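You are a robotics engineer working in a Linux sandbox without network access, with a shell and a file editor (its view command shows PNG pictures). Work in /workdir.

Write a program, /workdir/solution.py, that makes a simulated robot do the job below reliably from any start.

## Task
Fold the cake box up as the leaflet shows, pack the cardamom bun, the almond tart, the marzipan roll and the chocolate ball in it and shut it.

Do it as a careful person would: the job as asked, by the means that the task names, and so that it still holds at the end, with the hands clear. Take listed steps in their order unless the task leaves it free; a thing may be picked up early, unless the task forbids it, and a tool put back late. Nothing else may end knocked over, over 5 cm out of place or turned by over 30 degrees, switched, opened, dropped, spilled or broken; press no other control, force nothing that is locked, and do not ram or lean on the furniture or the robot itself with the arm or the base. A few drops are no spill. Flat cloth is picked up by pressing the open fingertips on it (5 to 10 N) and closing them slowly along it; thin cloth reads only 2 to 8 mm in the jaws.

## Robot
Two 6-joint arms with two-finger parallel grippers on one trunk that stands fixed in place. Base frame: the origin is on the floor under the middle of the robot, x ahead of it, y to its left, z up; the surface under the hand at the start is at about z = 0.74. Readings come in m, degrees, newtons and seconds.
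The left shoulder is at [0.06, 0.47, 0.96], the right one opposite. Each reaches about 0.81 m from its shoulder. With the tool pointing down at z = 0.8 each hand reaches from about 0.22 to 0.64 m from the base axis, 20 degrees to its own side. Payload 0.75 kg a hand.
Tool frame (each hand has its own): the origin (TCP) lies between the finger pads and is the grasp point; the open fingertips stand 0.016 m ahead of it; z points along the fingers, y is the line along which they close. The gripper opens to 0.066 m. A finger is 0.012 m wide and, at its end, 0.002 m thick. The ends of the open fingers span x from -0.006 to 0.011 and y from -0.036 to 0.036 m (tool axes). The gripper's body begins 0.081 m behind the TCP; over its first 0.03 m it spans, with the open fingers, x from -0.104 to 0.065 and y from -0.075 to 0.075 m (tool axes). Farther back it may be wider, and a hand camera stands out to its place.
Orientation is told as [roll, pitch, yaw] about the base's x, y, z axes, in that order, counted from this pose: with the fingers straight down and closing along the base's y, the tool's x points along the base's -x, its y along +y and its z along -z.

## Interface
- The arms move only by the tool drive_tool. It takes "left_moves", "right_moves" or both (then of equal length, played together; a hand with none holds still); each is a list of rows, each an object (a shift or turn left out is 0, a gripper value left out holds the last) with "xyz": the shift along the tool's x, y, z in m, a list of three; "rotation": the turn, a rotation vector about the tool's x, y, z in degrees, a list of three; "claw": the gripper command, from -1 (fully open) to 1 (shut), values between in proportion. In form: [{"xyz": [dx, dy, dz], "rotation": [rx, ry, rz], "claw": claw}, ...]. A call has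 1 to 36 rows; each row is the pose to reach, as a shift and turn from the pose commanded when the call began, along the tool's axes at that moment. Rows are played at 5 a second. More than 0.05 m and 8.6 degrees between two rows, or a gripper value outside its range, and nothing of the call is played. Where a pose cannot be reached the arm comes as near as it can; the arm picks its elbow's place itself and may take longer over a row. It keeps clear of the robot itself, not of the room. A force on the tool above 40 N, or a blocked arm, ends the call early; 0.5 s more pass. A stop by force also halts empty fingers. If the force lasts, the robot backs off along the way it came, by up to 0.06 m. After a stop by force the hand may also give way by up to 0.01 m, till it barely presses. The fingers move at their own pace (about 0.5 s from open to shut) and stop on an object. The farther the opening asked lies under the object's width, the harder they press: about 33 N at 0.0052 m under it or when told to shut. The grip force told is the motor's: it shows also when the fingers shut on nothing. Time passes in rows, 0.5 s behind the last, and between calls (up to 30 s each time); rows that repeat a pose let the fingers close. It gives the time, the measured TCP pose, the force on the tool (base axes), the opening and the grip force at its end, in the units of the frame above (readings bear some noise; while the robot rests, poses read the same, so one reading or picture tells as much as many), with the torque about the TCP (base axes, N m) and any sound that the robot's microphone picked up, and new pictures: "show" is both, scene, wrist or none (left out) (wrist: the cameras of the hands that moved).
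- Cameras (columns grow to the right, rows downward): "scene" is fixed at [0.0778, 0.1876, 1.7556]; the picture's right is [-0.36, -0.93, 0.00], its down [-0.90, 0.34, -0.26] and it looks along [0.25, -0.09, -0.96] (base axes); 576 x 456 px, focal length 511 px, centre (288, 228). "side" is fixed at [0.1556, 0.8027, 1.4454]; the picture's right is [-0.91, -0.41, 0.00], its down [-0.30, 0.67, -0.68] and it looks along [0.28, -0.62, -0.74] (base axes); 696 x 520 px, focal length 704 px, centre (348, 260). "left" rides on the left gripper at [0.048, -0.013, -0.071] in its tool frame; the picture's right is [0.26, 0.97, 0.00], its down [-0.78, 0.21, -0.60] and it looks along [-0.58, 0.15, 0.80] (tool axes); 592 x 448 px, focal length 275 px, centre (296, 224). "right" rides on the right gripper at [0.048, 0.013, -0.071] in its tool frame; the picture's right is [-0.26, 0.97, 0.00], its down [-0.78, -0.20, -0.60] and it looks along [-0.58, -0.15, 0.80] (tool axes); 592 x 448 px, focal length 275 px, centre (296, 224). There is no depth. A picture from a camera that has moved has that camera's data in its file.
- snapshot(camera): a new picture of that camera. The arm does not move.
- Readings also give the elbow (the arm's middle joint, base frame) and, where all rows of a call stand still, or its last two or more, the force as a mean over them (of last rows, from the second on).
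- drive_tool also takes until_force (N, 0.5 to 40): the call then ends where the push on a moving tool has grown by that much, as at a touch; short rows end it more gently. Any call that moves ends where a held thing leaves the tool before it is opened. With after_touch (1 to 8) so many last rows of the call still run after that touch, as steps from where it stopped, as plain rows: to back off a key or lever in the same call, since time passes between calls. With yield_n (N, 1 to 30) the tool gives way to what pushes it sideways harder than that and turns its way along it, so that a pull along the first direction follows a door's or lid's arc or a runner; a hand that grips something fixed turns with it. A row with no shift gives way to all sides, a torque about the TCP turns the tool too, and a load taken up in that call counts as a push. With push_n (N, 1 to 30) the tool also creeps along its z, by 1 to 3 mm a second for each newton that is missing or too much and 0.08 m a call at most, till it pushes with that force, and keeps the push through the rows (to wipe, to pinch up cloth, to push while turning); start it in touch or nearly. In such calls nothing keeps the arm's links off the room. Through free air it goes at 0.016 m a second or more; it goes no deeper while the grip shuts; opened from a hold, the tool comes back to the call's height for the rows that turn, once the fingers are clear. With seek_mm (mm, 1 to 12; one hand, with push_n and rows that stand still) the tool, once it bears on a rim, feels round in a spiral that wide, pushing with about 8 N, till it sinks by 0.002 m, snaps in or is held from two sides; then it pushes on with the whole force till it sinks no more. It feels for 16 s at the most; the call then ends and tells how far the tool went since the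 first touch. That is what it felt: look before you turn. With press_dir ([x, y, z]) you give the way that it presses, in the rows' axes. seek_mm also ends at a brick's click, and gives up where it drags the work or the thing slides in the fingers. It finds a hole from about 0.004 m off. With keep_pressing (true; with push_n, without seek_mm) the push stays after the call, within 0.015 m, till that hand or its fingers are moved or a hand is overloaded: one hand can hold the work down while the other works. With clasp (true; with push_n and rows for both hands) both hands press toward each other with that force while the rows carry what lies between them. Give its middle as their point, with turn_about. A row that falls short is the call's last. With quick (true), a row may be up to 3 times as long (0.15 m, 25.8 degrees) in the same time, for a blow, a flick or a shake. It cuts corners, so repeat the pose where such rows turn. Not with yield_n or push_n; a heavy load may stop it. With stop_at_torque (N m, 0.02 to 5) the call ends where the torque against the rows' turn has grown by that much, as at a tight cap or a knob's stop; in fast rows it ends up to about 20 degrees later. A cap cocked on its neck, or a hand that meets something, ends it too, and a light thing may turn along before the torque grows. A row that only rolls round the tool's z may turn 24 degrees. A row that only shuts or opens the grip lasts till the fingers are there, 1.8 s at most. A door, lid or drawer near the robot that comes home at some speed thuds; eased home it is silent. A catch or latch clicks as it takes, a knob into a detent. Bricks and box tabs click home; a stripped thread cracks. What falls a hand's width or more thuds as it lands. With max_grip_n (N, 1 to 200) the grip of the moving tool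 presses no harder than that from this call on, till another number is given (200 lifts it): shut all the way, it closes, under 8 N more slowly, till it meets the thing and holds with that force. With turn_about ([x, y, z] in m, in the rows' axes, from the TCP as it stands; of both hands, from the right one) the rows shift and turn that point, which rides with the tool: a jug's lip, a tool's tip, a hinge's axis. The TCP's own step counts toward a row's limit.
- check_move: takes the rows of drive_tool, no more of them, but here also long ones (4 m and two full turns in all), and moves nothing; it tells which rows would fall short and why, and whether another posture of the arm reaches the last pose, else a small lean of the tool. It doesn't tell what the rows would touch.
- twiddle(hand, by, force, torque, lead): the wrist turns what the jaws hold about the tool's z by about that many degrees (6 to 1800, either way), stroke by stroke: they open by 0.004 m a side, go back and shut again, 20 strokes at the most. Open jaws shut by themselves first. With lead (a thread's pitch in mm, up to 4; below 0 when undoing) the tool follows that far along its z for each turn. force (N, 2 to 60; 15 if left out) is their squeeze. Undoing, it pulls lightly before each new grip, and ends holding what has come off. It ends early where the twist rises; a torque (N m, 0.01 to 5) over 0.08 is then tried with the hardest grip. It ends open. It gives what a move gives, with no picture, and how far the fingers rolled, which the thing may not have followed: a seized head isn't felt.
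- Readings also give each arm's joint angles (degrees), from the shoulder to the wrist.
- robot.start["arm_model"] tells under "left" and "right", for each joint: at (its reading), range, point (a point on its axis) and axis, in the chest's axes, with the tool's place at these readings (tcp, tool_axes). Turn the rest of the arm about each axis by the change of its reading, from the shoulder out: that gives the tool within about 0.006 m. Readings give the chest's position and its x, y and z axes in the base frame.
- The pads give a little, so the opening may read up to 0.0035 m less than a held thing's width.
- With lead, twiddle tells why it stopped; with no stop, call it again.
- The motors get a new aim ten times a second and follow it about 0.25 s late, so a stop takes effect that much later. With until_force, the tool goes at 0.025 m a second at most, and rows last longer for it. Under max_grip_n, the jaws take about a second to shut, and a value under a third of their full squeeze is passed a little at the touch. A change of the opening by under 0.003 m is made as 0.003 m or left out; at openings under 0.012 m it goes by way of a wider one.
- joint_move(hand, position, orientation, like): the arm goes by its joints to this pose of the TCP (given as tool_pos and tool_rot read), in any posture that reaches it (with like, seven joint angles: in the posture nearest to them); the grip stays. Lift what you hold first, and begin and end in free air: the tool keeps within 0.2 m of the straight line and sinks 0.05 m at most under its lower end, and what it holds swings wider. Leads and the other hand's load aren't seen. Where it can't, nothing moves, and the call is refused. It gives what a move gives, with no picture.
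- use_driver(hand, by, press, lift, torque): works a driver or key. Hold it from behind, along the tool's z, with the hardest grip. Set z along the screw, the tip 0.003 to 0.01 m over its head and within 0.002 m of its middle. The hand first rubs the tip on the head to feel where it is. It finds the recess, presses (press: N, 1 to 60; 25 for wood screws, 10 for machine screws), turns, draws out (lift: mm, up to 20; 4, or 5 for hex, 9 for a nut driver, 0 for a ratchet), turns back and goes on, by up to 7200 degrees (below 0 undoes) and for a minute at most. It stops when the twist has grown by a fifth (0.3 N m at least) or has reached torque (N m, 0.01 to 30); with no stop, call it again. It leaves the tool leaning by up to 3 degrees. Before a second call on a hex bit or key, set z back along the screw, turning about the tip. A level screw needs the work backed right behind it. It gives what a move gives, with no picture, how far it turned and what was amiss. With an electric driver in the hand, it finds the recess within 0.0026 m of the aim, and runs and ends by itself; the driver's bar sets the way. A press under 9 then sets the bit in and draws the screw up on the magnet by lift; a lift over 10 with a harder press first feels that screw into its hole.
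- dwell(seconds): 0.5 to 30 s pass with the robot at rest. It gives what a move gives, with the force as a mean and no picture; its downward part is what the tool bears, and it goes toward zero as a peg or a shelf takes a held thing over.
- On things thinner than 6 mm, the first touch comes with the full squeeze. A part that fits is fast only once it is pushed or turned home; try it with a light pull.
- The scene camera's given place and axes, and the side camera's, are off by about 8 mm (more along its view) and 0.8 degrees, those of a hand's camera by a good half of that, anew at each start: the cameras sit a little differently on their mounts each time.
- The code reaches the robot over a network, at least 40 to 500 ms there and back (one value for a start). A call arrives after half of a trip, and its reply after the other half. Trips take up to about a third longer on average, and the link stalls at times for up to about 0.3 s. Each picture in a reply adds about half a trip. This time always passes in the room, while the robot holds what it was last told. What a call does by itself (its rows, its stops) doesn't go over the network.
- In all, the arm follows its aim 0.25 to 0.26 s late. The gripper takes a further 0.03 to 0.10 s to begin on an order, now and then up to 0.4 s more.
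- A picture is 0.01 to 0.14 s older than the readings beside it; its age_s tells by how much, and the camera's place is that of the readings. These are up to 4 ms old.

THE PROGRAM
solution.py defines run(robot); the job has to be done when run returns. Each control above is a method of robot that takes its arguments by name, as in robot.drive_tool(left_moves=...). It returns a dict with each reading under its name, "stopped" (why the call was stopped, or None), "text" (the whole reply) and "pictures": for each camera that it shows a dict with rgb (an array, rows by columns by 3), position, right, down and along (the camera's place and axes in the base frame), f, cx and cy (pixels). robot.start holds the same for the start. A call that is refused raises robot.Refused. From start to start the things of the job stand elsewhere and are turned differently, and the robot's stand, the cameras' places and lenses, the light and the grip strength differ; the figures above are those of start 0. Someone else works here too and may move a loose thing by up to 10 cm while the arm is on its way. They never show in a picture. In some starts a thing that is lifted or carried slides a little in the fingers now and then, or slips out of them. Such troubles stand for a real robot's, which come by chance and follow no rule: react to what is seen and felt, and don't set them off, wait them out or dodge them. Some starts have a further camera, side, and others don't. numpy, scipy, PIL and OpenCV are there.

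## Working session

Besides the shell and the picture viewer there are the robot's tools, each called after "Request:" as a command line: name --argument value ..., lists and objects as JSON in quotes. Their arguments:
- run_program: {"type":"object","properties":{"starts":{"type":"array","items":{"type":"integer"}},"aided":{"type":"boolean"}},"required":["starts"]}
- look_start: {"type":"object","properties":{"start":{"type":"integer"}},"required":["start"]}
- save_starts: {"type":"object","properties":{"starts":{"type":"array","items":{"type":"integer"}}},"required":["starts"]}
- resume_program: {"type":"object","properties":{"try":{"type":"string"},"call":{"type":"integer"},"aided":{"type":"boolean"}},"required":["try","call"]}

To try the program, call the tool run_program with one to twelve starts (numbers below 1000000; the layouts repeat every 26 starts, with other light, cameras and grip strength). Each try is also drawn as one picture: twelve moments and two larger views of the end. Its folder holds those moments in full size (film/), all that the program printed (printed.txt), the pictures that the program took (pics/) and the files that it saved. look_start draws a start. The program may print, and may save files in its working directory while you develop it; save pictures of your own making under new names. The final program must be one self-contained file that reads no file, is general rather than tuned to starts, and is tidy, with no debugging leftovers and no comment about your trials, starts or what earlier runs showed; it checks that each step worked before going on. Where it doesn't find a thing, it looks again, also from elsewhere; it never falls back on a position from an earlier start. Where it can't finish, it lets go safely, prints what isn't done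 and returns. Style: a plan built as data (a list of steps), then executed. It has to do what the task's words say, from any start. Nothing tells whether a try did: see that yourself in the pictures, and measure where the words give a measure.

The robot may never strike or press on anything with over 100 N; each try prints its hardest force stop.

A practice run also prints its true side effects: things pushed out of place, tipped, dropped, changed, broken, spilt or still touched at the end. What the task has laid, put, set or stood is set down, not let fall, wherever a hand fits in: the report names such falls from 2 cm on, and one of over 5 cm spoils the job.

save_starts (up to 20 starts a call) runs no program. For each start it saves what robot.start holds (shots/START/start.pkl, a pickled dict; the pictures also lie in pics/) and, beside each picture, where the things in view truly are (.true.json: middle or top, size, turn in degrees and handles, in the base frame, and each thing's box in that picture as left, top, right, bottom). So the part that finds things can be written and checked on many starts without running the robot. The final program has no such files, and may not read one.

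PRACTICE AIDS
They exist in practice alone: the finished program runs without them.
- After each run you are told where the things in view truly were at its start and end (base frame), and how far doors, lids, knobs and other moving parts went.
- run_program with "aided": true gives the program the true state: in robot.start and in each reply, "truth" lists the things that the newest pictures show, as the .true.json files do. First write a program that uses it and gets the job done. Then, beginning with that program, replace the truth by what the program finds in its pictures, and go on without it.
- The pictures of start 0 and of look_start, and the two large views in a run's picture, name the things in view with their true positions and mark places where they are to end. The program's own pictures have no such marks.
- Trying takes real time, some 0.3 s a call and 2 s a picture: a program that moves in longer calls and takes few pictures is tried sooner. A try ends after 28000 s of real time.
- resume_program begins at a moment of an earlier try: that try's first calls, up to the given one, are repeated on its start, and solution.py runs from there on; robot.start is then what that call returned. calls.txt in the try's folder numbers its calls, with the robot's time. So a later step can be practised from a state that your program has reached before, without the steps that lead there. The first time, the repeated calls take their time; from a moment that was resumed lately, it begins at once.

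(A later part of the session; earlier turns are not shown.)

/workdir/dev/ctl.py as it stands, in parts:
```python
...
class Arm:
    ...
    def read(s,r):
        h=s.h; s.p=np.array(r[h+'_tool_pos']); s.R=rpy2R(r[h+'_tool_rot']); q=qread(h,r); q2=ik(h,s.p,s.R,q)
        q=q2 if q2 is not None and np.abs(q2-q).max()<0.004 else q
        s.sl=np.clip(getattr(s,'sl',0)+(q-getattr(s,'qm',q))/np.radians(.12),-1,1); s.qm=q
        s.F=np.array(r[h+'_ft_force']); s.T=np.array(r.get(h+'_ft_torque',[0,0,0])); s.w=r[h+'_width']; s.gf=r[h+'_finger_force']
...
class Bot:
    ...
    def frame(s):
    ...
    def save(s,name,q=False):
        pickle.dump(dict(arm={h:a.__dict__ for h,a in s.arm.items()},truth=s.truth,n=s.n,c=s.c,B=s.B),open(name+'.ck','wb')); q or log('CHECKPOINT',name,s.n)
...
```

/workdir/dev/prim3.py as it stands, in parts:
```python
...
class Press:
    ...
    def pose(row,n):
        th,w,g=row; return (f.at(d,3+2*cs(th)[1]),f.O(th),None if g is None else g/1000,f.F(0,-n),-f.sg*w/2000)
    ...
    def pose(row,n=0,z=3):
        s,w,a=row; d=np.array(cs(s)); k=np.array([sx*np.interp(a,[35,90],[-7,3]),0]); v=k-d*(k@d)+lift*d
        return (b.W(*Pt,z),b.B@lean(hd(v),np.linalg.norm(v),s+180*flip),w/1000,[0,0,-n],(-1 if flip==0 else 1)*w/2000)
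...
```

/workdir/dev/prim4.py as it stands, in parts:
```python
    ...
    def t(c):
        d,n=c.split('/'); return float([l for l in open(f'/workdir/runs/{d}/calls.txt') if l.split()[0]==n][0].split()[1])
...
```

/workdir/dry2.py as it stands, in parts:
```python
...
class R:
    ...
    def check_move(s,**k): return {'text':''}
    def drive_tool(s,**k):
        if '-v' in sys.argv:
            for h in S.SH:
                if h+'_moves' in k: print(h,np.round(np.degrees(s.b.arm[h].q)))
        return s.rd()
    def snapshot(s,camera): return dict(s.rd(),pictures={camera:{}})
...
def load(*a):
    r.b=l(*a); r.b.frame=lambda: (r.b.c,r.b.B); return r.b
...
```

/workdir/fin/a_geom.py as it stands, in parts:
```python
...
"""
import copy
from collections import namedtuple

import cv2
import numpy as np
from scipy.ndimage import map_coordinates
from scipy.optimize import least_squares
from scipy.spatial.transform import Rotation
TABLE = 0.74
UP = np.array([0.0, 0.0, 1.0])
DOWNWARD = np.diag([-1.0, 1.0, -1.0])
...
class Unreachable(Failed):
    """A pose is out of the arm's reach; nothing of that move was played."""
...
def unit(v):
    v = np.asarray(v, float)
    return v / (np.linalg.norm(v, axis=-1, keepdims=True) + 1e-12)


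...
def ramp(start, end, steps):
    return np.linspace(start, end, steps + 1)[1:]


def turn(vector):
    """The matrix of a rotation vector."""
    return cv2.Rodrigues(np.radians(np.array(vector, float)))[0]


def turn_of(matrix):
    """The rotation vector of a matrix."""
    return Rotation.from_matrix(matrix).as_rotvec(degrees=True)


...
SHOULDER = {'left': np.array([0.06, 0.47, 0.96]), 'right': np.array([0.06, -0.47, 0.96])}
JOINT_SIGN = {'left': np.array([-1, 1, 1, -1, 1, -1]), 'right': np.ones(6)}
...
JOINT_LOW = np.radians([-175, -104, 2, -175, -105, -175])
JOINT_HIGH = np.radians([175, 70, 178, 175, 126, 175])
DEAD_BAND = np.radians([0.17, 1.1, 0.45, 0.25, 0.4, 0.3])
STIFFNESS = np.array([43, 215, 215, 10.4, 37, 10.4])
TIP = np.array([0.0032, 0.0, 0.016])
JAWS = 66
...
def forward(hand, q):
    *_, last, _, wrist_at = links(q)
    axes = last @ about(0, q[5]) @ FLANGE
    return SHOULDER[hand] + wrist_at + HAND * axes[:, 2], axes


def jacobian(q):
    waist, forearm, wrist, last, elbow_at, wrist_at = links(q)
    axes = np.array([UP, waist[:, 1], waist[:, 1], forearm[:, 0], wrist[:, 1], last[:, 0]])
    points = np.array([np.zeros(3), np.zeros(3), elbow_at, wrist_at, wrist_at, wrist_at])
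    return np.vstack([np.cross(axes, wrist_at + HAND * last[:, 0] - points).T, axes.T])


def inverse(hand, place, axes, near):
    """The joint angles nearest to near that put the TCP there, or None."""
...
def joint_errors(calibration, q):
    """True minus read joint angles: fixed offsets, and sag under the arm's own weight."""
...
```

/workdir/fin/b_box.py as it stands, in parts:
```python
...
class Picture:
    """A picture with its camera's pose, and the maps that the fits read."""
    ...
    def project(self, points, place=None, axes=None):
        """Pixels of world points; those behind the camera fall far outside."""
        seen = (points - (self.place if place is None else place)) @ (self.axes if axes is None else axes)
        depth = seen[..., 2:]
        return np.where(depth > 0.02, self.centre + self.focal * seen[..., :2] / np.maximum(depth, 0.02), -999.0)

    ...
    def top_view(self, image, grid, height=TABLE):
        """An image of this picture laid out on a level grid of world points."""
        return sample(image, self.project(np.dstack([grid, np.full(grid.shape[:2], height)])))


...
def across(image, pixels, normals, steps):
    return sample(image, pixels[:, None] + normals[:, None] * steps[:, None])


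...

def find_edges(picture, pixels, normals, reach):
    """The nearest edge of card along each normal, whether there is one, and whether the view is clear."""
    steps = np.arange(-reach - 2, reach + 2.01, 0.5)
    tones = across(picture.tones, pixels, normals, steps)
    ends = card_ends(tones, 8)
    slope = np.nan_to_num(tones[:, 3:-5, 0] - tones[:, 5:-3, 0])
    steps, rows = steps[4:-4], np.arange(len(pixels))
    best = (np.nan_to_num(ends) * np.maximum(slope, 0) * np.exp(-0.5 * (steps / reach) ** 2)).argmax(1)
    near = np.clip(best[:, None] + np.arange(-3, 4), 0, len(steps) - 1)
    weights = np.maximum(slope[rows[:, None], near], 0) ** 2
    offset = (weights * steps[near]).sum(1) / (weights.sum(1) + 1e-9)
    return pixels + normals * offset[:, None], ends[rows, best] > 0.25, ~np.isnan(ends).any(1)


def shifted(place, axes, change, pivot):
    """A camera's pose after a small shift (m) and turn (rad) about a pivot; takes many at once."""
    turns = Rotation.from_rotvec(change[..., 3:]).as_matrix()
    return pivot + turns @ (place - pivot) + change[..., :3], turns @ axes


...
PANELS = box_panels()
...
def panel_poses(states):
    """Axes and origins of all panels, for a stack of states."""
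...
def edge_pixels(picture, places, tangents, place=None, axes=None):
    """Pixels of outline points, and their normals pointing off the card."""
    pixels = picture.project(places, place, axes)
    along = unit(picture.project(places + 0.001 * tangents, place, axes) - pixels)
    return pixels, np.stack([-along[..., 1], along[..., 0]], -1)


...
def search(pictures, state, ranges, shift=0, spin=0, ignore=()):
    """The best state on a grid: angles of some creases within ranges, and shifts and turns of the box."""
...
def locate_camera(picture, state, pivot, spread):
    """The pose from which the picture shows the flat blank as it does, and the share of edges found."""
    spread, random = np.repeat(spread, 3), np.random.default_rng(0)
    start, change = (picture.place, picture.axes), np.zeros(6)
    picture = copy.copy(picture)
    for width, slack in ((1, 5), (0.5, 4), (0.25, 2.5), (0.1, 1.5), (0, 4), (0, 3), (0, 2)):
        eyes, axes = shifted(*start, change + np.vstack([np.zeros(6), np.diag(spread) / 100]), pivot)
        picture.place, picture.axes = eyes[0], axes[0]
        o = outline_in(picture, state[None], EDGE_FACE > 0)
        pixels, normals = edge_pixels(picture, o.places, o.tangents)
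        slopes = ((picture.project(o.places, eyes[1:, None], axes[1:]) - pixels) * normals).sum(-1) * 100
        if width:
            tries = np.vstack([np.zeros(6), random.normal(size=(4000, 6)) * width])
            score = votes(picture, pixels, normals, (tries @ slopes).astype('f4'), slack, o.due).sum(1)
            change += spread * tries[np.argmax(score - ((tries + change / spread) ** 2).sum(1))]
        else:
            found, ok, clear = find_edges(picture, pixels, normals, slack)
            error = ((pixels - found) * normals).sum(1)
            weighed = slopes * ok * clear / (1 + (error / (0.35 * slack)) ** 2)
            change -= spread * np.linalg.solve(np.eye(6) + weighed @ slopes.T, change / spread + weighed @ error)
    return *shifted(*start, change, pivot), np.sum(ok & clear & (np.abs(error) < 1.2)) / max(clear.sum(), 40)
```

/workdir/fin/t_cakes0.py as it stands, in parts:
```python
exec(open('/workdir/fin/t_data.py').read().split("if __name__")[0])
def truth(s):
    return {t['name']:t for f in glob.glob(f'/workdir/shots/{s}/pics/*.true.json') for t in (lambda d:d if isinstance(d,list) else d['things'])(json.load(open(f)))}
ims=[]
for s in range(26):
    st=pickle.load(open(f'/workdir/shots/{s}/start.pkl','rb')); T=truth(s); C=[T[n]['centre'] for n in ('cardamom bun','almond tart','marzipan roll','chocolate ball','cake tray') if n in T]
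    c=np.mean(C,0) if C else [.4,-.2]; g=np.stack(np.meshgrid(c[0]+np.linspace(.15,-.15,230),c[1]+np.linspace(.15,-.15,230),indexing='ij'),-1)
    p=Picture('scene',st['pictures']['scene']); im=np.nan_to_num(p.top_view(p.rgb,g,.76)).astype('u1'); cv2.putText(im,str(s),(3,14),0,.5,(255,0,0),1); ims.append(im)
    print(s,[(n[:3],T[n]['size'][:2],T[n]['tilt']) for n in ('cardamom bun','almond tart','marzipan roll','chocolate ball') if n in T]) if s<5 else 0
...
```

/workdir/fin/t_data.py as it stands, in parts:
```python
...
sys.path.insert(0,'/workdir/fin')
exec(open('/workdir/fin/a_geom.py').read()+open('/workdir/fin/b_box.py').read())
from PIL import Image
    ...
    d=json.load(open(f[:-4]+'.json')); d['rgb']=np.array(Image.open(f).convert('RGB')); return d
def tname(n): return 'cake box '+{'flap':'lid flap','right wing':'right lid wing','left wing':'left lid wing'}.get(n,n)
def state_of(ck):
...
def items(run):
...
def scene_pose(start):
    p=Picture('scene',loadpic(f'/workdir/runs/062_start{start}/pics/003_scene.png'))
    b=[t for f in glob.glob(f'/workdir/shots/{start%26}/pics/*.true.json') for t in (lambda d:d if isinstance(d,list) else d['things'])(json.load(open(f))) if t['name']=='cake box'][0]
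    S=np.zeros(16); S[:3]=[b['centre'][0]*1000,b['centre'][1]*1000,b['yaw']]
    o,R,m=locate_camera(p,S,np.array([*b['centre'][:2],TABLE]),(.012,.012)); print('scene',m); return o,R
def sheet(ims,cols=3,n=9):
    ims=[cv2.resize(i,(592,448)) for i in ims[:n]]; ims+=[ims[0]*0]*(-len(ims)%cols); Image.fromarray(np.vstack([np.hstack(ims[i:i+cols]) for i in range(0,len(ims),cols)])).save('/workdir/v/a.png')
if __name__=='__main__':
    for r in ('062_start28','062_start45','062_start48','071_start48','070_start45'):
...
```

```bash
cd /workdir; cat > fin/t_lay.py <<'E'
exec(open('/workdir/fin/t_data.py').read().split("if __name__")[0])
def truth(s):
    return {t['name']:t for f in glob.glob(f'/workdir/shots/{s}/pics/*.true.json') for t in (lambda d:d if isinstance(d,list) else d['things'])(json.load(open(f)))}
if __name__=='__main__':
  ims=[]
  for s in range(26):
    st=pickle.load(open(f'/workdir/shots/{s}/start.pkl','rb')); T=truth(s)
    print(s,*[(np.round(np.array(T[n]['centre'])*1000).astype(int).tolist(),round(T[n]['yaw'])) if n in T else None for n in ('cake box','cake tray','leaflet')])
    g=np.stack(np.meshgrid(np.linspace(.75,.1,163),np.linspace(.6,-.45,263),indexing='ij'),-1)
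    p=Picture('scene',st['pictures']['scene']); im=np.nan_to_num(p.top_view(p.rgb,g)).astype('u1'); cv2.putText(im,str(s),(3,14),0,.5,(255,0,0),1); ims.append(im)
  print(T.keys())
  ims+=[ims[0]*0]*4; Image.fromarray(np.vstack([np.hstack(ims[i:i+6]) for i in range(0,30,6)])).save('/workdir/v/a.png')
E
python3 fin/t_lay.py
```

```text
0 ([313, 167, 741], -15) ([452, -149, 745], -157) None
1 ([360, 41, 741], 7) ([455, -321, 745], -13) None
2 ([364, 149, 741], -4) ([459, -251, 745], -89) None
3 ([373, 99, 741], -2) ([460, -217, 745], -41) None
4 ([289, 186, 741], 15) ([444, -190, 745], 22) None
5 ([344, 155, 741], 11) ([428, -162, 745], -127) None
6 ([418, 93, 741], 12) None None
7 ([320, 179, 741], 23) ([420, -175, 745], -122) None
8 ([250, 158, 741], 34) ([377, -229, 745], -96) None
9 ([248, 113, 741], 30) ([318, -272, 745], 22) None
10 ([385, 105, 741], 6) ([474, -295, 745], 98) None
11 ([337, 249, 741], -27) None None
12 ([292, 198, 741], 27) ([449, -210, 745], 18) None
13 ([285, 204, 741], 21) ([413, -151, 745], -104) None
14 ([299, 220, 741], -16) ([425, -167, 745], -120) None
15 ([307, 123, 741], -18) ([436, -254, 745], -5) None
16 ([407, 261, 741], 13) None None
17 ([457, 190, 741], -19) ([418, -149, 745], 176) None
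18 ([305, 243, 741], 20) None None
19 ([314, 130, 741], -5) ([367, -235, 745], 47) None
20 ([445, 101, 741], -2) ([474, -232, 745], 178) None
21 ([330, 185, 741], 33) ([344, -204, 745], 23) None
22 ([378, 155, 741], 2) ([344, -198, 745], -163) None
23 ([448, 181, 741], 2) ([361, -132, 745], 160) None
24 ([418, 211, 741], -3) ([402, -197, 745], 175) None
25 ([384, 87, 741], -10) ([446, -227, 745], 96) None
dict_keys(['cake box', 'cardamom bun', 'cake box inside', 'almond tart', 'marzipan roll', 'chocolate ball', 'cake box left side', 'cake box back wall', 'cake box front wall', 'cake box left back ear', 'cake box left front ear', 'cake box wall top', 'cake box right side', 'cake box inner wall', 'cake box right back ear', 'cake tray'])
```

View /workdir/v/a.png

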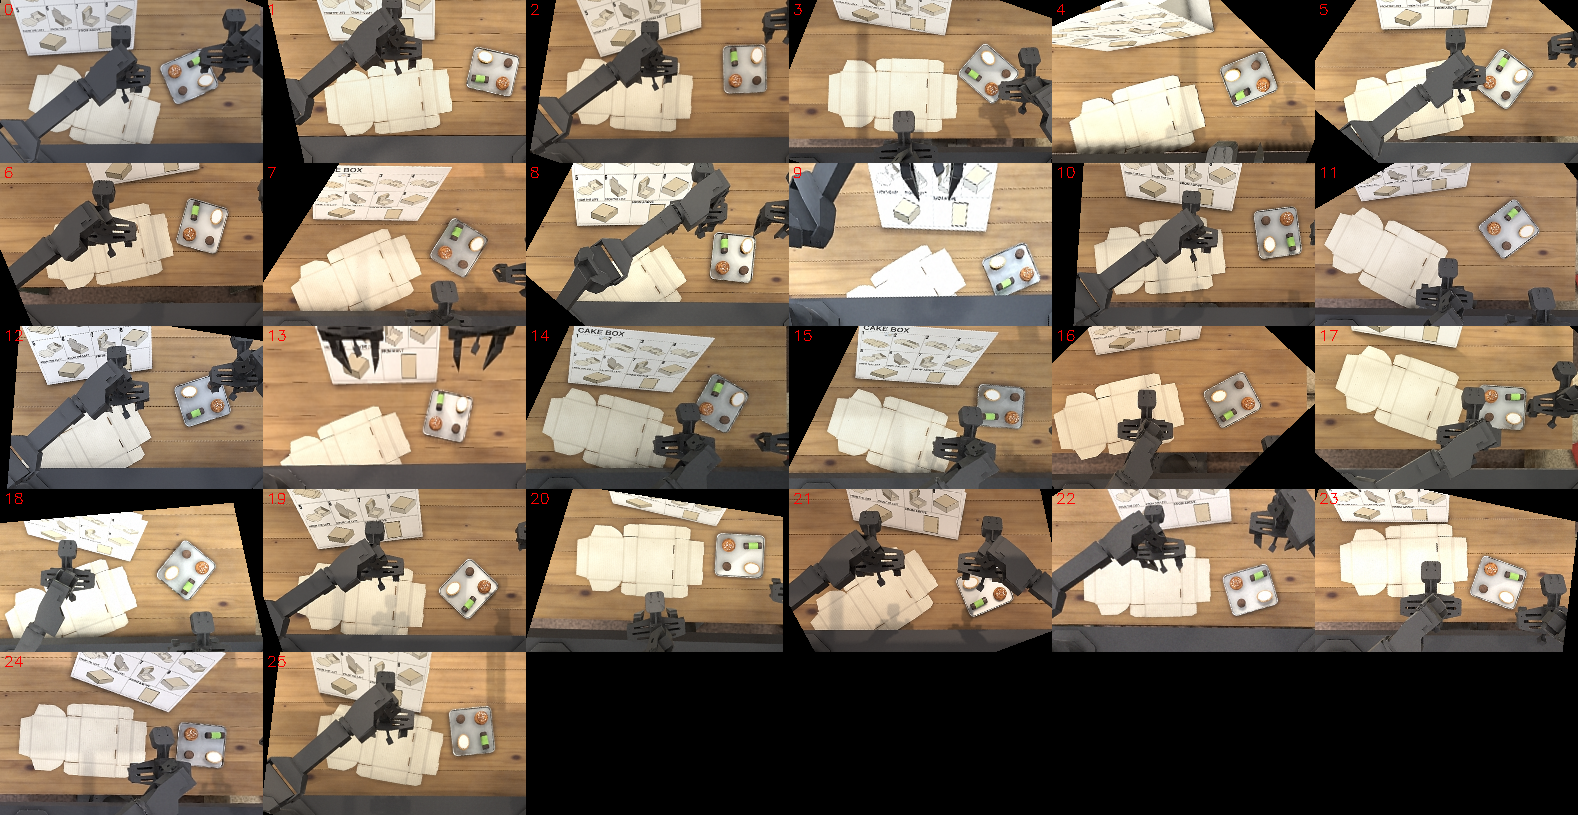

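```bash
cd /workdir; cat > fin/c_arm.py <<'E'


# ------------------------------------------------------------------------------ moving the arms

# Where the fingertips are to be. place is that of the point lying offset mm along the tool's y
# from the middle between them; claw is the opening to ask for (mm); force is to act on the world.
Aim = namedtuple('Aim', 'place axes claw force offset', defaults=(None, np.zeros(3), 0))
Drive = namedtuple('Drive', 'aim q lag command')


def raised(aim, height):
    return aim._replace(place=aim.place + height * UP, force=np.zeros(3))


def between(start, end, share):
    """A pose on the straight way between two."""
    return (start[0] + (end[0] - start[0]) * share, start[1] @ turn(turn_of(start[1].T @ end[1]) * share))


def steps_between(start, end, shift, swing):
    far, wide = np.linalg.norm(end[0] - start[0]), np.linalg.norm(turn_of(start[1].T @ end[1]))
    return max(1, int(np.ceil(max(far / shift, wide / swing) - 1e-6)))


class Arm:
    """One arm. Its joints are soft and stick, so each command leads the aim by what they will lack."""

    def __init__(self, hand, reply):
        self.hand, self.calibration, self.sliding, self.q = hand, np.zeros(18), np.zeros(6), None
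        self.read(reply)
        self.restart()

    def read(self, reply):
        def reading(name):
            return np.array(reply[f'{self.hand}_{name}'], float)

        rough = np.radians(reading('joint angles')[[0, 1, 3, 4, 5, 6]]) * JOINT_SIGN[self.hand]
        axes = Rotation.from_euler('xyz', reading('tool_rot'), degrees=True).as_matrix() @ DOWNWARD
        q = inverse(self.hand, reading('tool_pos'), axes, rough)
        if q is None or np.abs(q - rough).max() > 0.004:
            q = rough
        if self.q is not None:
            self.sliding = np.clip(self.sliding + (q - self.q) / np.radians(0.12), -1, 1)
        self.q, self.force, self.torque = q, reading('ft_force'), reading('ft_torque')
        self.width, self.squeeze = 1000 * float(reading('width')), float(reading('finger_force'))

    def restart(self):
        """Aim at where the arm is, as the robot itself does after a stop."""
        self.bias = np.zeros(6)
        self.drive = Drive(Aim(*self.tips()), self.q, np.zeros(6), forward(self.hand, self.q))

    def calibrate(self, calibration):
        self.calibration = calibration
        self.drive = self.drive._replace(aim=Aim(*self.tips(self.drive.q)))

    @property
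    def aim(self):
        return self.drive.aim._replace(claw=None)

    def tips(self, q=None):
        """The true place of the middle between the fingertips, and the tool's axes."""
        q = self.q if q is None else q
        place, axes = forward(self.hand, q + joint_errors(self.calibration, q))
        return place + axes @ TIP, axes

    def finger(self, sign):
        place, axes = self.tips()
        return place + axes[:, 1] * sign * self.width / 2000

    def borne(self):
        """The force with which the hand bears down, less the joints' friction."""
        lever = jacobian(self.q)[:3, 1]
        return (lever @ self.force + 2 * self.sliding[1] + 0.9 * self.sliding[2]) / lever[2]

    def joints(self, aim, near=None):
        place = aim.place - aim.axes @ (TIP + [0, aim.offset / 1000, 0])
        q = inverse(self.hand, place, aim.axes, self.drive.q if near is None else near)
        if q is not None:
            q = q - joint_errors(self.calibration, q)
        if q is None or (q < JOINT_LOW).any() or (q > JOINT_HIGH).any():
            raise Unreachable(f'the {self.hand} hand does not reach {np.round(aim.place, 2)}')
        return q

    def reaches(self, *aims):
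        try:
            return all(abs(self.joints(aim)[4]) > 0.2 for aim in aims)
        except Unreachable:
            return False

    def plan(self, aims, speed, swing):
        """One Drive for each row on the way through these aims."""
        drives = [self.drive]
        for aim in aims:
            last = drives[-1].aim
            start = (last.place + last.axes[:, 1] * (aim.offset - last.offset) / 1000, last.axes)
            for share in ramp(0, 1, steps_between(start, aim, speed / 1000, swing)):
                force = last.force + (np.array(aim.force, float) - last.force) * share
                drives.append(self.follow(drives[-1], Aim(*between(start, aim, share), aim.claw, force, aim.offset)))
        return drives[1:]

    def follow(self, last, aim):
        q = self.joints(aim, last.q)
        lag = np.clip(last.lag + 4 * (q - last.q), -DEAD_BAND, DEAD_BAND)
        lever = aim.axes @ (TIP + [0, aim.offset / 1000, 0])
        give = jacobian(q).T @ np.r_[aim.force, np.cross(lever, aim.force)] / STIFFNESS
        loaded = np.array([1, np.clip(1 + aim.force[2] / 28, 0.55, 1), 1, 1, 1, 1])
        command = np.clip(q + lag * loaded - self.bias + give, JOINT_LOW, JOINT_HIGH)
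        return Drive(aim, q, lag, forward(self.hand, command))


class Rig:
    """Both arms and the cameras."""

    def __init__(self, robot):
        self.robot, self.reply, self.clicks, self.scene_pose = robot, robot.start, 0, None
        self.arms = {hand: Arm(hand, robot.start) for hand in SHOULDER}

    def take(self, reply):
        self.reply = reply
        self.clicks += sum(line.count('click') for line in reply['text'].split('\n') if line.startswith('heard'))
        for arm in self.arms.values():
            arm.read(reply)

    def dwell(self, seconds):
        self.take(self.robot.dwell(seconds=seconds))

    def picture(self, camera):
        data = self.robot.snapshot(camera=camera)['pictures'][camera]
        picture = Picture(camera, data, self.arms[camera].q if camera in self.arms else None)
        if camera in self.arms:
            picture.place, picture.axes = camera_pose(camera, self.arms[camera].calibration, picture.q)
        elif self.scene_pose:
            picture.place, picture.axes = self.scene_pose
        return picture

    def move(self, ways, speed=25, swing=5, hold=0, free=False, grip=None):
        """Take hands through lists of aims, at so many mm and degrees a row; False if a force stopped them.

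        hold repeats the last row, grip limits the squeeze from now on, and in free air the arms
        learn from where they come to rest.
        """
        plans = {hand: self.arms[hand].plan(aims, speed, swing) for hand, aims in ways.items()}
        count = max(len(plan) for plan in plans.values()) + hold
        rows = [{hand: plan[min(i, len(plan) - 1)] for hand, plan in plans.items()} for i in range(count)]
        before = {hand: self.arms[hand].drive.q for hand in ways}
        for _ in range(count + 3):
            rows = rows[self.play(rows, {} if grip is None else {'max_grip_n': grip}):]
            if 'held' not in (self.reply['stopped'] or 'held'):
                for hand in ways:
                    self.arms[hand].restart()
                return False
            if not rows:
                break
        for hand in ways if free else ():
            arm = self.arms[hand]
            arm.bias += 0.4 * (np.abs(arm.drive.q - before[hand]) > DEAD_BAND) * (arm.q - arm.drive.q)
        return True

    def play(self, rows, options):
        """Play as many of the rows as fit into one call, and tell how many are done."""
        start = {hand: self.arms[hand].drive.command for hand in rows[0]}
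        last, moves, source = start, {f'{hand}_moves': [] for hand in start}, []
        for i, row in enumerate(rows):
            parts = max(steps_between(last[hand], drive.command, 0.049, 8.4) for hand, drive in row.items())
            if i and (len(source) + parts > 36 or any(steps_between(start[hand], drive.command, 9, 150) > 1
                                                      for hand, drive in row.items())):
                break
            for hand, drive in row.items():
                origin, axes = start[hand]
                claw = {} if drive.aim.claw is None else {'claw': float(np.clip(1 - 2 * drive.aim.claw / JAWS, -1, 1))}
                for share in ramp(0, 1, parts):
                    place, turned = between(last[hand], drive.command, share)
                    moves[f'{hand}_moves'].append({'xyz': (axes.T @ (place - origin)).tolist(),
                                                   'rotation': turn_of(axes.T @ turned).tolist(), **claw})
            last, source = {hand: drive.command for hand, drive in row.items()}, source + [i] * parts
        if 'short' in self.robot.check_move(**moves)['text']:
            raise Unreachable(f'the {" or ".join(start)} hand would fall short')
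        self.take(self.robot.drive_tool(**moves, **options))
        stop = re.search(r'row (\d+)', self.reply['stopped'] or '')
        done = source[min(int(stop[1]), len(source)) - 1] if stop else source[-1]
        for hand, drive in rows[done].items():
            arm = self.arms[hand]
            arm.drive = drive._replace(command=forward(hand, arm.q)) if self.reply['stopped'] else drive
        return done if self.reply['stopped'] else done + 1

    def arc(self, hand, start, end):
        """Aims on the way from one aim to another on which the joints turn evenly."""
        arm = self.arms[hand]
        first = arm.joints(start)
        last = arm.joints(end, first)
        count = int(np.abs(last - first).max() / 0.08) + 1
        return [Aim(*arm.tips(first + (last - first) * share), end.claw) for share in ramp(0, 1, count)]


class Bearing:
    """One hand bears on the work with a steady force while it goes through rows; pose makes a row an Aim."""

    def __init__(self, rig, hand, force, pose):
        self.rig, self.arm, self.force, self.pose = rig, rig.arms[hand], force, pose
        self.asked = 0.7 * force

    def go(self, rows, chunk=3, hold=0, gain=0.45, speed=40, grip=None):
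        """Play rows a few at a time and trim the force in between; tells how much is still lacking."""
        lack = self.force
        for i in range(0, len(rows), chunk):
            aims = [self.pose(row)._replace(force=-self.asked * UP) for row in rows[i:i + chunk]]
            if self.rig.move({self.arm.hand: aims}, speed, 8.01, hold * (i + chunk >= len(rows)), grip=grip):
                lack = min(self.force - self.arm.borne(), 1.5 * (32 - np.linalg.norm(self.arm.force)))
                self.asked = np.clip(self.asked + np.clip(lack * gain, -6, 6), 3, 50)
            else:
                self.asked *= 0.75
        return lack

    def build(self, row):
        for _ in range(6):
            if abs(self.go([row], hold=1, gain=0.9)) < 2.5:
                break
E
cat > fin/d_find.py <<'E'


# ---------------------------------------------------------------------------------- calibration

# A calibration is the hand camera's shift and turn on its mount, the joints' offsets and their sag.
CALIBRATION_SPREAD = np.r_[[0.0005] * 3, [0.003] * 3, 0.02, 0.02, 0.02, 0.03, 0.04, 0.06,
                           1e-6, 0.001, 0.001, 0.006, 0.006, 1e-6]


def mount(hand, calibration):
    """The hand camera's place and axes in the tool's frame."""
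    s = 1 if hand == 'left' else -1
    axes = unit([[0.256 * s, 0.9667, 0], [-0.7755, 0.2054 * s, -0.597], [-0.5771, 0.1528 * s, 0.8023]]).T
    return [0.04815, -0.01266 * s, -0.07075] + calibration[:3], turn(np.degrees(calibration[3:6])) @ axes


def camera_pose(hand, calibration, q):
    place, axes = forward(hand, q + joint_errors(calibration, q))
    offset, view = mount(hand, calibration)
    return place + axes @ offset, axes @ view


def fit_mount(hand, pictures):
    """How the hand camera sits on its mount, from the outline of the open fingers in its pictures."""
    edges = (((8.14, 35.12, 16), (7.35, 14.7, -35), np.linspace(0.12, 1, 14)),
             ((8.14, 33, 16), (-9.8, 0, 0), np.linspace(0.2, 0.8, 5)),
             ((-1.66, 33, 16), (-12.25, 3.5, -35), np.linspace(0.12, 1, 14)))
    points, tangents, insides = np.array([
        np.multiply([start + np.multiply(along, share), along, (2, 36, 2)], [1, side, 1]) / 1000
        for side in (1, -1) for start, along, shares in edges for share in shares]).transpose(1, 0, 2)
    greys = [cv2.GaussianBlur(picture.rgb.astype('f4').mean(2), (0, 0), 0.6) for picture in pictures]
    x, spread, camera = np.zeros(6), np.array([0.004, 0.003, 0.006, 0.007, 0.007, 0.007]), pictures[0]
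    for reach in (24, 10, 4, 2):
        pixels, normals = edge_pixels(camera, points, tangents, *mount(hand, x))
        normals *= np.sign(((pixels - camera.project(insides, *mount(hand, x))) * normals).sum(1))[:, None]
        steps = np.arange(-reach - 1, reach + 1.01, 0.5)
        tones = np.nan_to_num(np.concatenate([across(grey, pixels, normals, steps) for grey in greys]))
        slope = tones[:, 2:] - tones[:, :-2]
        best = (slope * (tones[:, :-2] < 130)).argmax(1)
        offsets = peak_middles(slope, best, steps[1:-1]).reshape(len(greys), -1)
        found = (slope[np.arange(len(slope)), best] > 15).reshape(len(greys), -1)

        def misfit(y):
            moved = ((camera.project(points, *mount(hand, y)) - pixels) * normals).sum(1)
            return np.r_[0.5 * y / spread, (moved - offsets)[found]]
        x = least_squares(misfit, x, loss='soft_l1', f_scale=0.5, x_scale=spread).x
    return x


def fit_arms(pictures, state):
    """Calibrations of both arms and the flat blank's state from hand pictures of it; also how many fit."""
    parts = {'left': slice(0, 18), 'right': slice(18, 36)}
    prior = np.r_[np.zeros(36), state[:3]]
    for hand, part in parts.items():
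        prior[part][:6] = fit_mount(hand, [picture for picture in pictures if picture.camera == hand])
    x, spread = prior.copy(), np.r_[CALIBRATION_SPREAD, CALIBRATION_SPREAD, 12, 12, 1.5]

    def misfit(y):
        back = turn([0, 0, state[2] - y[38]])
        rows = [(y - prior) / spread]
        for picture, pivot, (place, axes, weights) in sights:
            eye, view = camera_pose(picture.camera, y[parts[picture.camera]], picture.q)
            eye, off = [*state[:2] / 1000, 0] + back @ (eye - [*y[36:38] / 1000, 0]), back @ view @ axes.T
            rows.append(weights @ np.r_[eye - pivot - off @ (place - pivot), np.radians(turn_of(off))])
        return np.concatenate(rows)

    for doubt in ((0.012, 0.045), (0.005, 0.02), (0.002, 0.008)):
        state, sights = np.r_[x[36:], state[3:]], []
        for picture in pictures:
            picture.place, picture.axes = camera_pose(picture.camera, x[parts[picture.camera]], picture.q)
            pivot = picture.place + 0.1 * picture.axes[:, 2]
            *sight, match = locate_camera(picture, state, pivot, doubt)
            sights += [(picture, pivot, sight)] * int(match > 0.6)
        x = least_squares(misfit, x, loss='cauchy', f_scale=2, x_scale=spread, max_nfev=15).x
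    for picture in pictures:
        picture.place, picture.axes = camera_pose(picture.camera, x[parts[picture.camera]], picture.q)
    errors = np.abs(misfit(x)[len(x):]).reshape(-1, 6).max(1, initial=0)
    good = [picture.camera for (picture, _, _), error in zip(sights, errors) if error < 4]
    return {hand: x[part] for hand, part in parts.items()}, np.r_[x[36:], state[3:]], min(map(good.count, parts))


# ------------------------------------------------------------------------ finding things on the table

CELL = 0.004
GRID = np.stack(np.meshgrid(np.arange(0.0, 0.8, CELL), np.arange(-0.52, 0.8, CELL), indexing='ij'), -1)


def cells(points):
    """Columns and rows of world points in GRID."""
    return (points[..., 1::-1] - GRID[0, 0, ::-1]) / CELL


def silhouette(state, eye):
    """The cells of the table that the box hides from an eye."""
    mask, (axes, origins) = np.zeros(GRID.shape[:2], 'u1'), panel_poses(state[None])
    for i, panel in enumerate(PANELS):
        corners = origins[0, i] + np.divide(panel.outline, 1000) @ axes[0, i, :, :2].T
        corners = eye + (corners - eye) * (eye[2] - TABLE) / (eye[2] - corners[:, 2:])
        cv2.fillPoly(mask, [np.round(cells(corners) * 16).astype('i4')], 1, shift=4)
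    return mask


def find_box(picture, state):
    """Look for the box, folded as in state, all over the table in a picture from above."""
    bright = picture.rgb.max(2) > 0.5 * np.percentile(picture.rgb.max(2), 97)
    card = np.nan_to_num(picture.top_view(np.where(picture.wood, -1, bright & ~picture.robot), GRID))
    square, best = np.ones((11, 11), 'u1'), []
    for yaw in np.arange(-60, 61, 2):
        trial = np.r_[380, 140, yaw, state[3:]]
        mask = silhouette(trial, picture.place)
        rims = 2.0 * mask - cv2.dilate(mask, square) - cv2.erode(mask, square)
        template = np.float32(rims + 0.1 * mask)[10:-10, 70:-50]
        scores = cv2.matchTemplate(np.pad(card, 50), template, cv2.TM_CCORR)
        place = np.unravel_index(scores.argmax(), scores.shape)
        trial[:2] += 1000 * CELL * (np.array(place) - [60, 120])
        best.append((scores.max(), trial))
    return max(best, key=lambda pair: pair[0])[1]


def free_room(pictures, state):
    """For each cell of the table, how far (mm) it is from things other than the box; below 0 inside them."""
    wood, seen = np.zeros(GRID.shape[:2]), np.zeros(GRID.shape[:2])
    for picture in pictures:
        view = picture.top_view(np.where(picture.robot, np.nan, picture.wood), GRID)
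        near = np.linalg.norm(GRID - picture.place[:2], axis=2) < 3 * (picture.place[2] - TABLE)
        wood, seen = wood + near * (view > 0.5), seen + near * np.isfinite(view)
    blank = cv2.dilate(silhouette(state, np.array([0.4, 0.2, 9])), np.ones((5, 5), 'u1'))
    taken = np.uint8((wood < 0.3 * seen) & (blank == 0) & (GRID[..., 0] > 0.24))
    taken = cv2.morphologyEx(taken, cv2.MORPH_OPEN, np.ones((4, 4), 'u1'))
    taken = cv2.morphologyEx(taken, cv2.MORPH_CLOSE, np.ones((13, 13), 'u1'))
    outside, inside = (cv2.distanceTransform(mask, cv2.DIST_L2, 5) for mask in (1 - taken, taken))
    return 1000 * CELL * np.minimum(outside - inside, 100)
E
python3 - <<'E'
import re
s=open('/workdir/fin/a_geom.py').read()
s=s.replace("import copy\n","import copy\nimport re\n").replace("from scipy.ndimage import map_coordinates\n","")
open('/workdir/fin/a_geom.py','w').write(s)
s=open('/workdir/fin/b_box.py').read()
s=s.replace('''def find_edges(picture, pixels, normals, reach):''','''def peak_middles(slopes, peaks, steps):
    """The middle of the given peak in each row of slopes, in the measure of steps."""
    near = np.clip(peaks[:, None] + np.arange(-3, 4), 0, len(steps) - 1)
    weights = np.maximum(np.take_along_axis(slopes, near, 1), 0) ** 2
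    return (weights * steps[near]).sum(1) / (weights.sum(1) + 1e-9)


def find_edges(picture, pixels, normals, reach):''')
s=s.replace('''    near = np.clip(best[:, None] + np.arange(-3, 4), 0, len(steps) - 1)
    weights = np.maximum(slope[rows[:, None], near], 0) ** 2
    offset = (weights * steps[near]).sum(1) / (weights.sum(1) + 1e-9)
    return pixels + normals * offset[:, None], ends[rows, best] > 0.25, ~np.isnan(ends).any(1)
''','''    found = pixels + normals * peak_middles(slope, best, steps)[:, None]
    return found, ends[rows, best] > 0.25, ~np.isnan(ends).any(1)
''')
s=s.replace('''"""The pose from which the picture shows the flat blank as it does, and the share of edges found."""''','''"""The pose from which a picture shows the flat blank, weights for errors in it, and the share of edges found."""''')
s=s.replace('''    return *shifted(*start, change, pivot), np.sum(ok & clear & (np.abs(error) < 1.2)) / max(clear.sum(), 40)
''','''    doubt = np.linalg.inv(1e-3 * np.eye(6) + 0.3 * weighed @ slopes.T) * np.outer(spread, spread)
    weights = np.linalg.inv(np.linalg.cholesky(doubt + np.diag(np.repeat([0.0005, 0.003], 3) ** 2)))
    match = np.sum(ok & clear & (np.abs(error) < 1.2)) / max(clear.sum(), 40)
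    return *shifted(*start, change, pivot), weights, match
''')
open('/workdir/fin/b_box.py','w').write(s)
s=open('/workdir/fin/t_data.py').read()
s=s.replace("+open('/workdir/fin/b_box.py').read())","+open('/workdir/fin/b_box.py').read()+open('/workdir/fin/c_arm.py').read()+open('/workdir/fin/d_find.py').read())").replace("o,R,m=locate_camera","o,R,_,m=locate_camera")
open('/workdir/fin/t_data.py','w').write(s)
E
cat > fin/t_find.py <<'E'
exec(open('/workdir/fin/t_lay.py').read().split("if __name__=='__main__'")[0].replace('split("if __name__")','split("if __n"+"ame__")'))
import time
ims=[]
for s in range(26):
    st=pickle.load(open(f'/workdir/shots/{s}/start.pkl','rb')); T=truth(s)['cake box']; p=Picture('scene',st['pictures']['scene']); t=time.time()
    S=find_box(p,np.zeros(16)); t=time.time()-t; o,R,_,m=locate_camera(p,S,np.array([*S[:2]/1000,TABLE]),(.008,.01))
    print(s,np.round(S[:3]-[T['centre'][0]*1000,T['centre'][1]*1000,T['yaw']]),round(m,2),round(t,2),end=' | ')
    p.place,p.axes=o,R; room=free_room([p],S); im=np.nan_to_num(p.top_view(p.rgb,GRID)).astype('u1'); im[room<0]=im[room<0]*[1,.4,.4]; ims.append(im[::-1,::-1].copy())
ims+=[ims[0]*0]*4; Image.fromarray(np.vstack([np.hstack(ims[i:i+5]) for i in range(0,30,5)])).save('/workdir/v/a.png')
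E
python3 fin/t_find.py
```

```text
0 [-5. -7.  1.] 0.8 0.19 | 1 [ 8. -5.  1.] 0.92 0.19 | 2 [ 12. -25.   2.] 0.9 0.19 | 3 [-5. 25.  0.] 0.91 0.19 | 4 [-9. 10. -1.] 0.92 0.18 | 5 [8. 5. 1.] 0.81 0.18 | 6 [10. 15.  0.] 0.91 0.18 | 7 [-8. -7. -1.] 0.92 0.18 | 8 [370. -46. -54.] 0.14 0.19 | 9 [ 268. -453.  -90.] 0.07 0.19 | 10 [-5. -1.  0.] 0.95 0.2 | 11 [ 3. -1. -1.] 1.0 0.2 | 12 [328. 178.  33.] 0.06 0.2 | 13 [-29.  12.   1.] 0.84 0.2 | 14 [ 9. -8.  0.] 0.95 0.2 | 15 [-7.  5.  0.] 0.96 0.2 | 16 [-11.   7.  -1.] 0.99 0.2 | 17 [ 7.  6. -1.] 0.94 0.2 | 18 [-9. 17.  0.] 0.75 0.2 | 19 [-14.  18.  -1.] 0.83 0.19 | 20 [ 19. -21.   0.] 0.9 0.19 | 21 [ 2. 23.  1.] 0.92 0.19 | 22 [6. 1. 0.] 0.83 0.2 | 23 [16. -1.  0.] 0.87 0.19 | 24 [-22.  -3.  -1.] 0.91 0.19 | 25 [-12. -11.   0.] 0.79 0.2 | 
```

View /workdir/v/a.png

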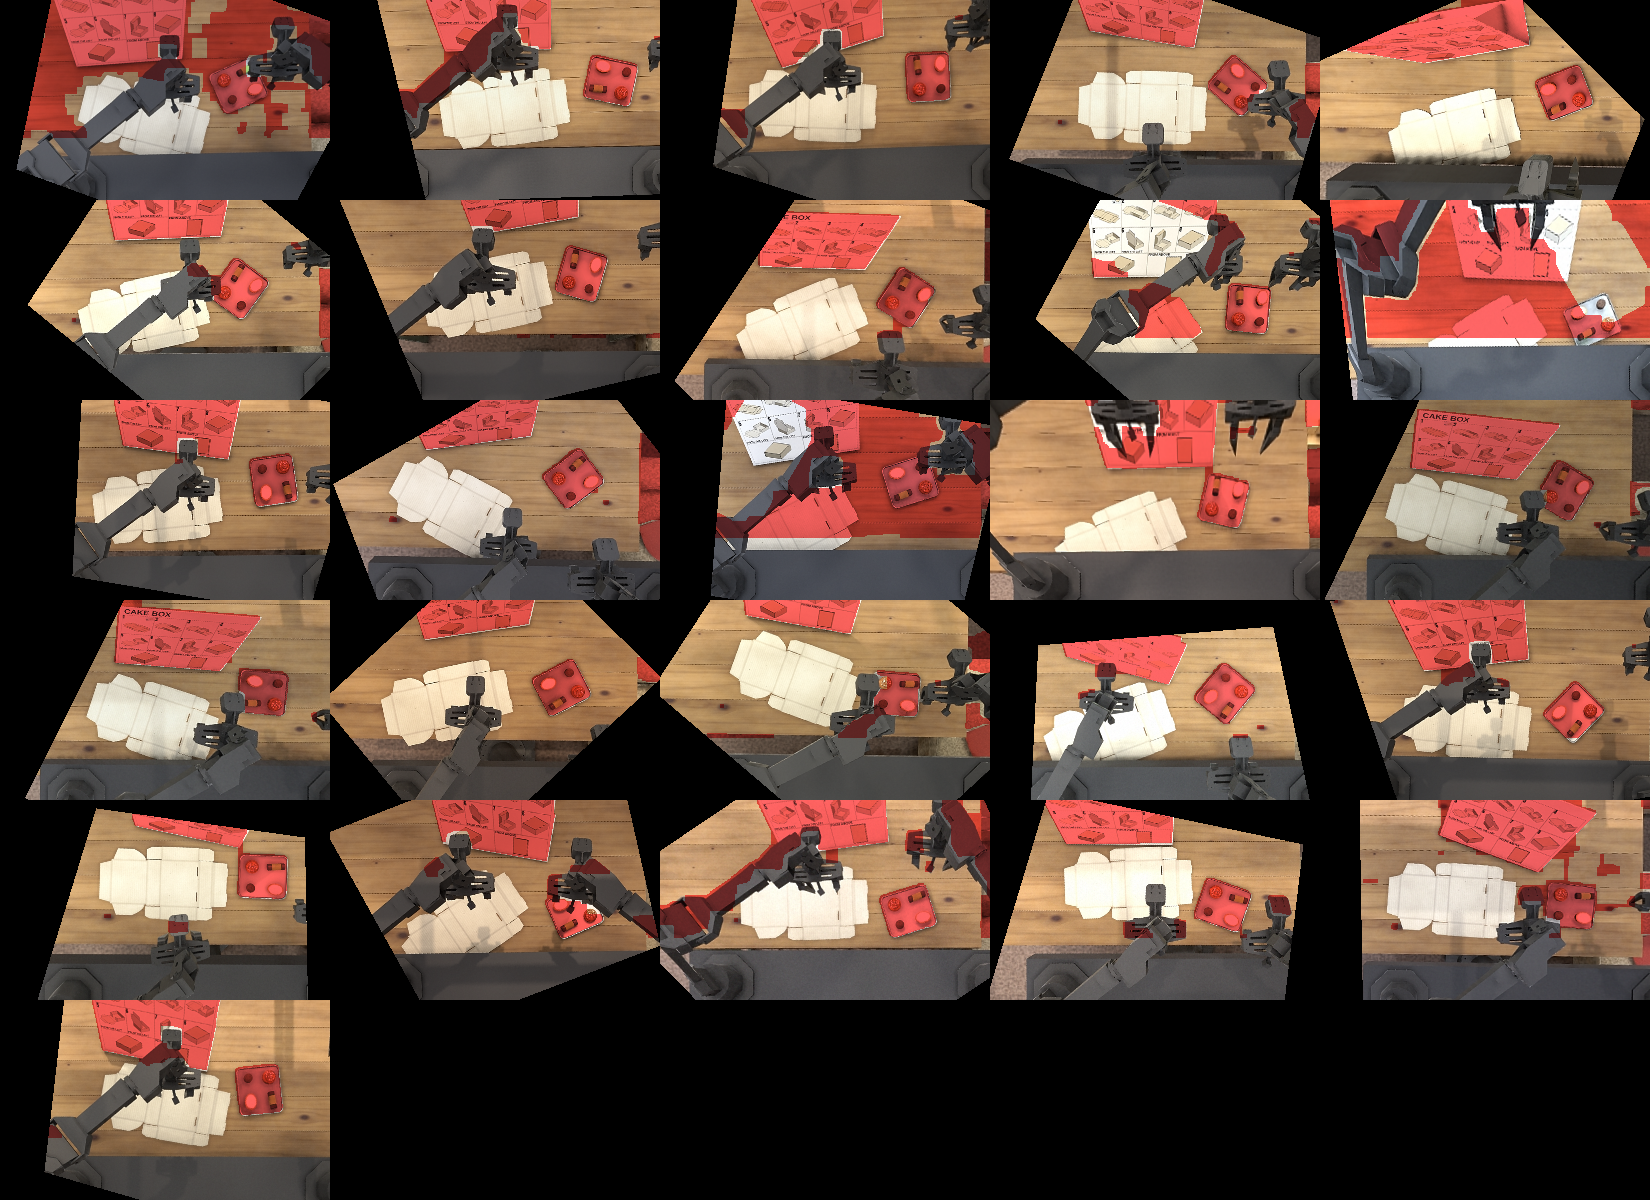

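```bash
cd /workdir; cat > fin/t_col.py <<'E'
exec(open('/workdir/fin/t_lay.py').read().split("if __name__=='__main__'")[0].replace('split("if __name__")','split("if __n"+"ame__")'))
for s in range(26):
    st=pickle.load(open(f'/workdir/shots/{s}/start.pkl','rb')); T=truth(s)['cake box']; S=np.zeros(16); S[:3]=[T['centre'][0]*1000,T['centre'][1]*1000,T['yaw']]
    m=silhouette(S,np.array([.4,.2,9])); k=lambda n:np.ones((n,n),'u1'); card=cv2.erode(m,k(15))>0; wood=(cv2.dilate(m,k(31))>cv2.dilate(m,k(15)))&(GRID[...,0]>.24); o=[]
    for c in ('scene','left','right'):
        p=Picture(c,st['pictures'][c]); im=cv2.GaussianBlur(p.rgb.astype('f4'),(0,0),.7); b=(im[...,2]+2)/(im[...,0]+2); b[p.robot]=np.nan; v=p.top_view(b,GRID); br=p.top_view(im.max(2),GRID)
        f=lambda x,q=50: np.nanpercentile(x,q) if np.isfinite(x).sum()>30 else np.nan
        bb=b[np.isfinite(b)&(im.max(2)>70)]
        o+=[f'{c[0]} w{f(v[wood]):.2f} c{f(v[card]):.2f} p10 {np.percentile(bb,10):.2f} B{f(br[wood]):.0f}/{f(br[card]):.0f} |']
    print(s,*o)
E
python3 fin/t_col.py
```

```text
0 s w0.63 c0.95 p10 0.61 B147/202 | l w0.62 c0.94 p10 0.61 B135/214 | r w0.60 c0.94 p10 0.58 B196/254 |
1 s w0.54 c0.86 p10 0.52 B99/242 | l w0.55 c0.85 p10 0.55 B144/220 | r w0.53 cnan p10 0.51 B136/nan |
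2 s w0.52 c0.79 p10 0.50 B166/223 | l w0.53 c0.81 p10 0.52 B154/239 | r w0.56 cnan p10 0.55 B171/nan |
3 s w0.55 c0.88 p10 0.54 B180/246 | l w0.51 c0.81 p10 0.50 B164/240 | r w0.53 c0.80 p10 0.51 B159/219 |
4 s w0.54 c0.89 p10 0.52 B200/254 | l w0.55 c0.90 p10 0.54 B199/255 | r w0.52 cnan p10 0.50 B209/nan |
5 s w0.56 c0.93 p10 0.54 B185/216 | l w0.55 c0.84 p10 0.54 B145/200 | r w0.50 cnan p10 0.49 B208/nan |
6 s w0.52 c0.79 p10 0.50 B153/221 | l w0.51 c0.79 p10 0.51 B132/213 | r w0.52 c0.83 p10 0.49 B171/255 |
7 s w0.52 c0.82 p10 0.50 B180/253 | l w0.57 c0.86 p10 0.55 B153/232 | r w0.58 c0.94 p10 0.56 B189/255 |
8 s w0.54 c0.83 p10 0.53 B162/212 | l w0.55 c0.84 p10 0.54 B148/222 | r w0.54 cnan p10 0.52 B162/nan |
9 s w0.67 c1.02 p10 0.68 B211/198 | l w0.60 c0.92 p10 0.60 B169/224 | r w0.58 cnan p10 0.58 B156/nan |
10 s w0.53 c0.81 p10 0.52 B150/98 | l w0.54 c0.83 p10 0.52 B138/254 | r w0.57 c0.89 p10 0.55 B173/238 |
11 s w0.59 c0.90 p10 0.57 B169/234 | l w0.60 c0.91 p10 0.58 B174/249 | r w0.55 c0.84 p10 0.54 B43/205 |
12 s w0.65 c0.95 p10 0.62 B146/221 | l w0.63 c0.93 p10 0.61 B173/229 | r w0.66 cnan p10 0.65 B186/nan |
13 s w0.52 c0.85 p10 0.52 B191/254 | l w0.52 c0.89 p10 0.52 B200/255 | r w0.51 cnan p10 0.49 B145/nan |
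14 s w0.58 c0.89 p10 0.56 B142/195 | l w0.54 c0.82 p10 0.53 B159/237 | r w0.55 c0.84 p10 0.53 B166/223 |
15 s w0.58 c0.91 p10 0.56 B154/230 | l w0.57 c0.87 p10 0.56 B151/243 | r w0.52 cnan p10 0.51 B172/nan |
16 s w0.48 c0.75 p10 0.47 B174/242 | l w0.49 c0.80 p10 0.48 B179/254 | r w0.53 c0.84 p10 0.52 B165/195 |
17 s w0.54 c0.84 p10 0.53 B166/247 | l w0.53 c0.82 p10 0.52 B160/238 | r w0.55 c0.99 p10 0.54 B57/254 |
18 s w0.59 c0.99 p10 0.57 B213/253 | l w0.55 c0.84 p10 0.54 B145/202 | r w0.55 c0.91 p10 0.55 B69/254 |
19 s w0.53 c0.81 p10 0.52 B170/223 | l w0.55 c0.85 p10 0.55 B141/210 | r wnan cnan p10 0.51 Bnan/nan |
20 s w0.55 c0.85 p10 0.54 B173/250 | l w0.59 c0.88 p10 0.57 B156/236 | r w0.72 c0.79 p10 0.52 B164/235 |
21 s w0.50 c0.76 p10 0.49 B145/226 | l w0.51 c0.78 p10 0.50 B180/251 | r w0.56 c0.88 p10 0.56 B48/238 |
22 s w0.57 c0.89 p10 0.55 B173/253 | l w0.58 c0.88 p10 0.57 B164/246 | r w0.51 c0.81 p10 0.50 B67/232 |
23 s w0.55 c0.92 p10 0.53 B189/254 | l w0.60 c0.93 p10 0.59 B157/239 | r w0.58 c0.89 p10 0.55 B105/56 |
24 s w0.61 c0.92 p10 0.58 B165/234 | l w0.54 c0.84 p10 0.53 B138/214 | r w0.59 cnan p10 0.56 B175/nan |
25 s w0.54 c0.81 p10 0.51 B162/220 | l w0.56 c0.85 p10 0.54 B120/213 | r w0.56 cnan p10 0.54 B208/nan |
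```

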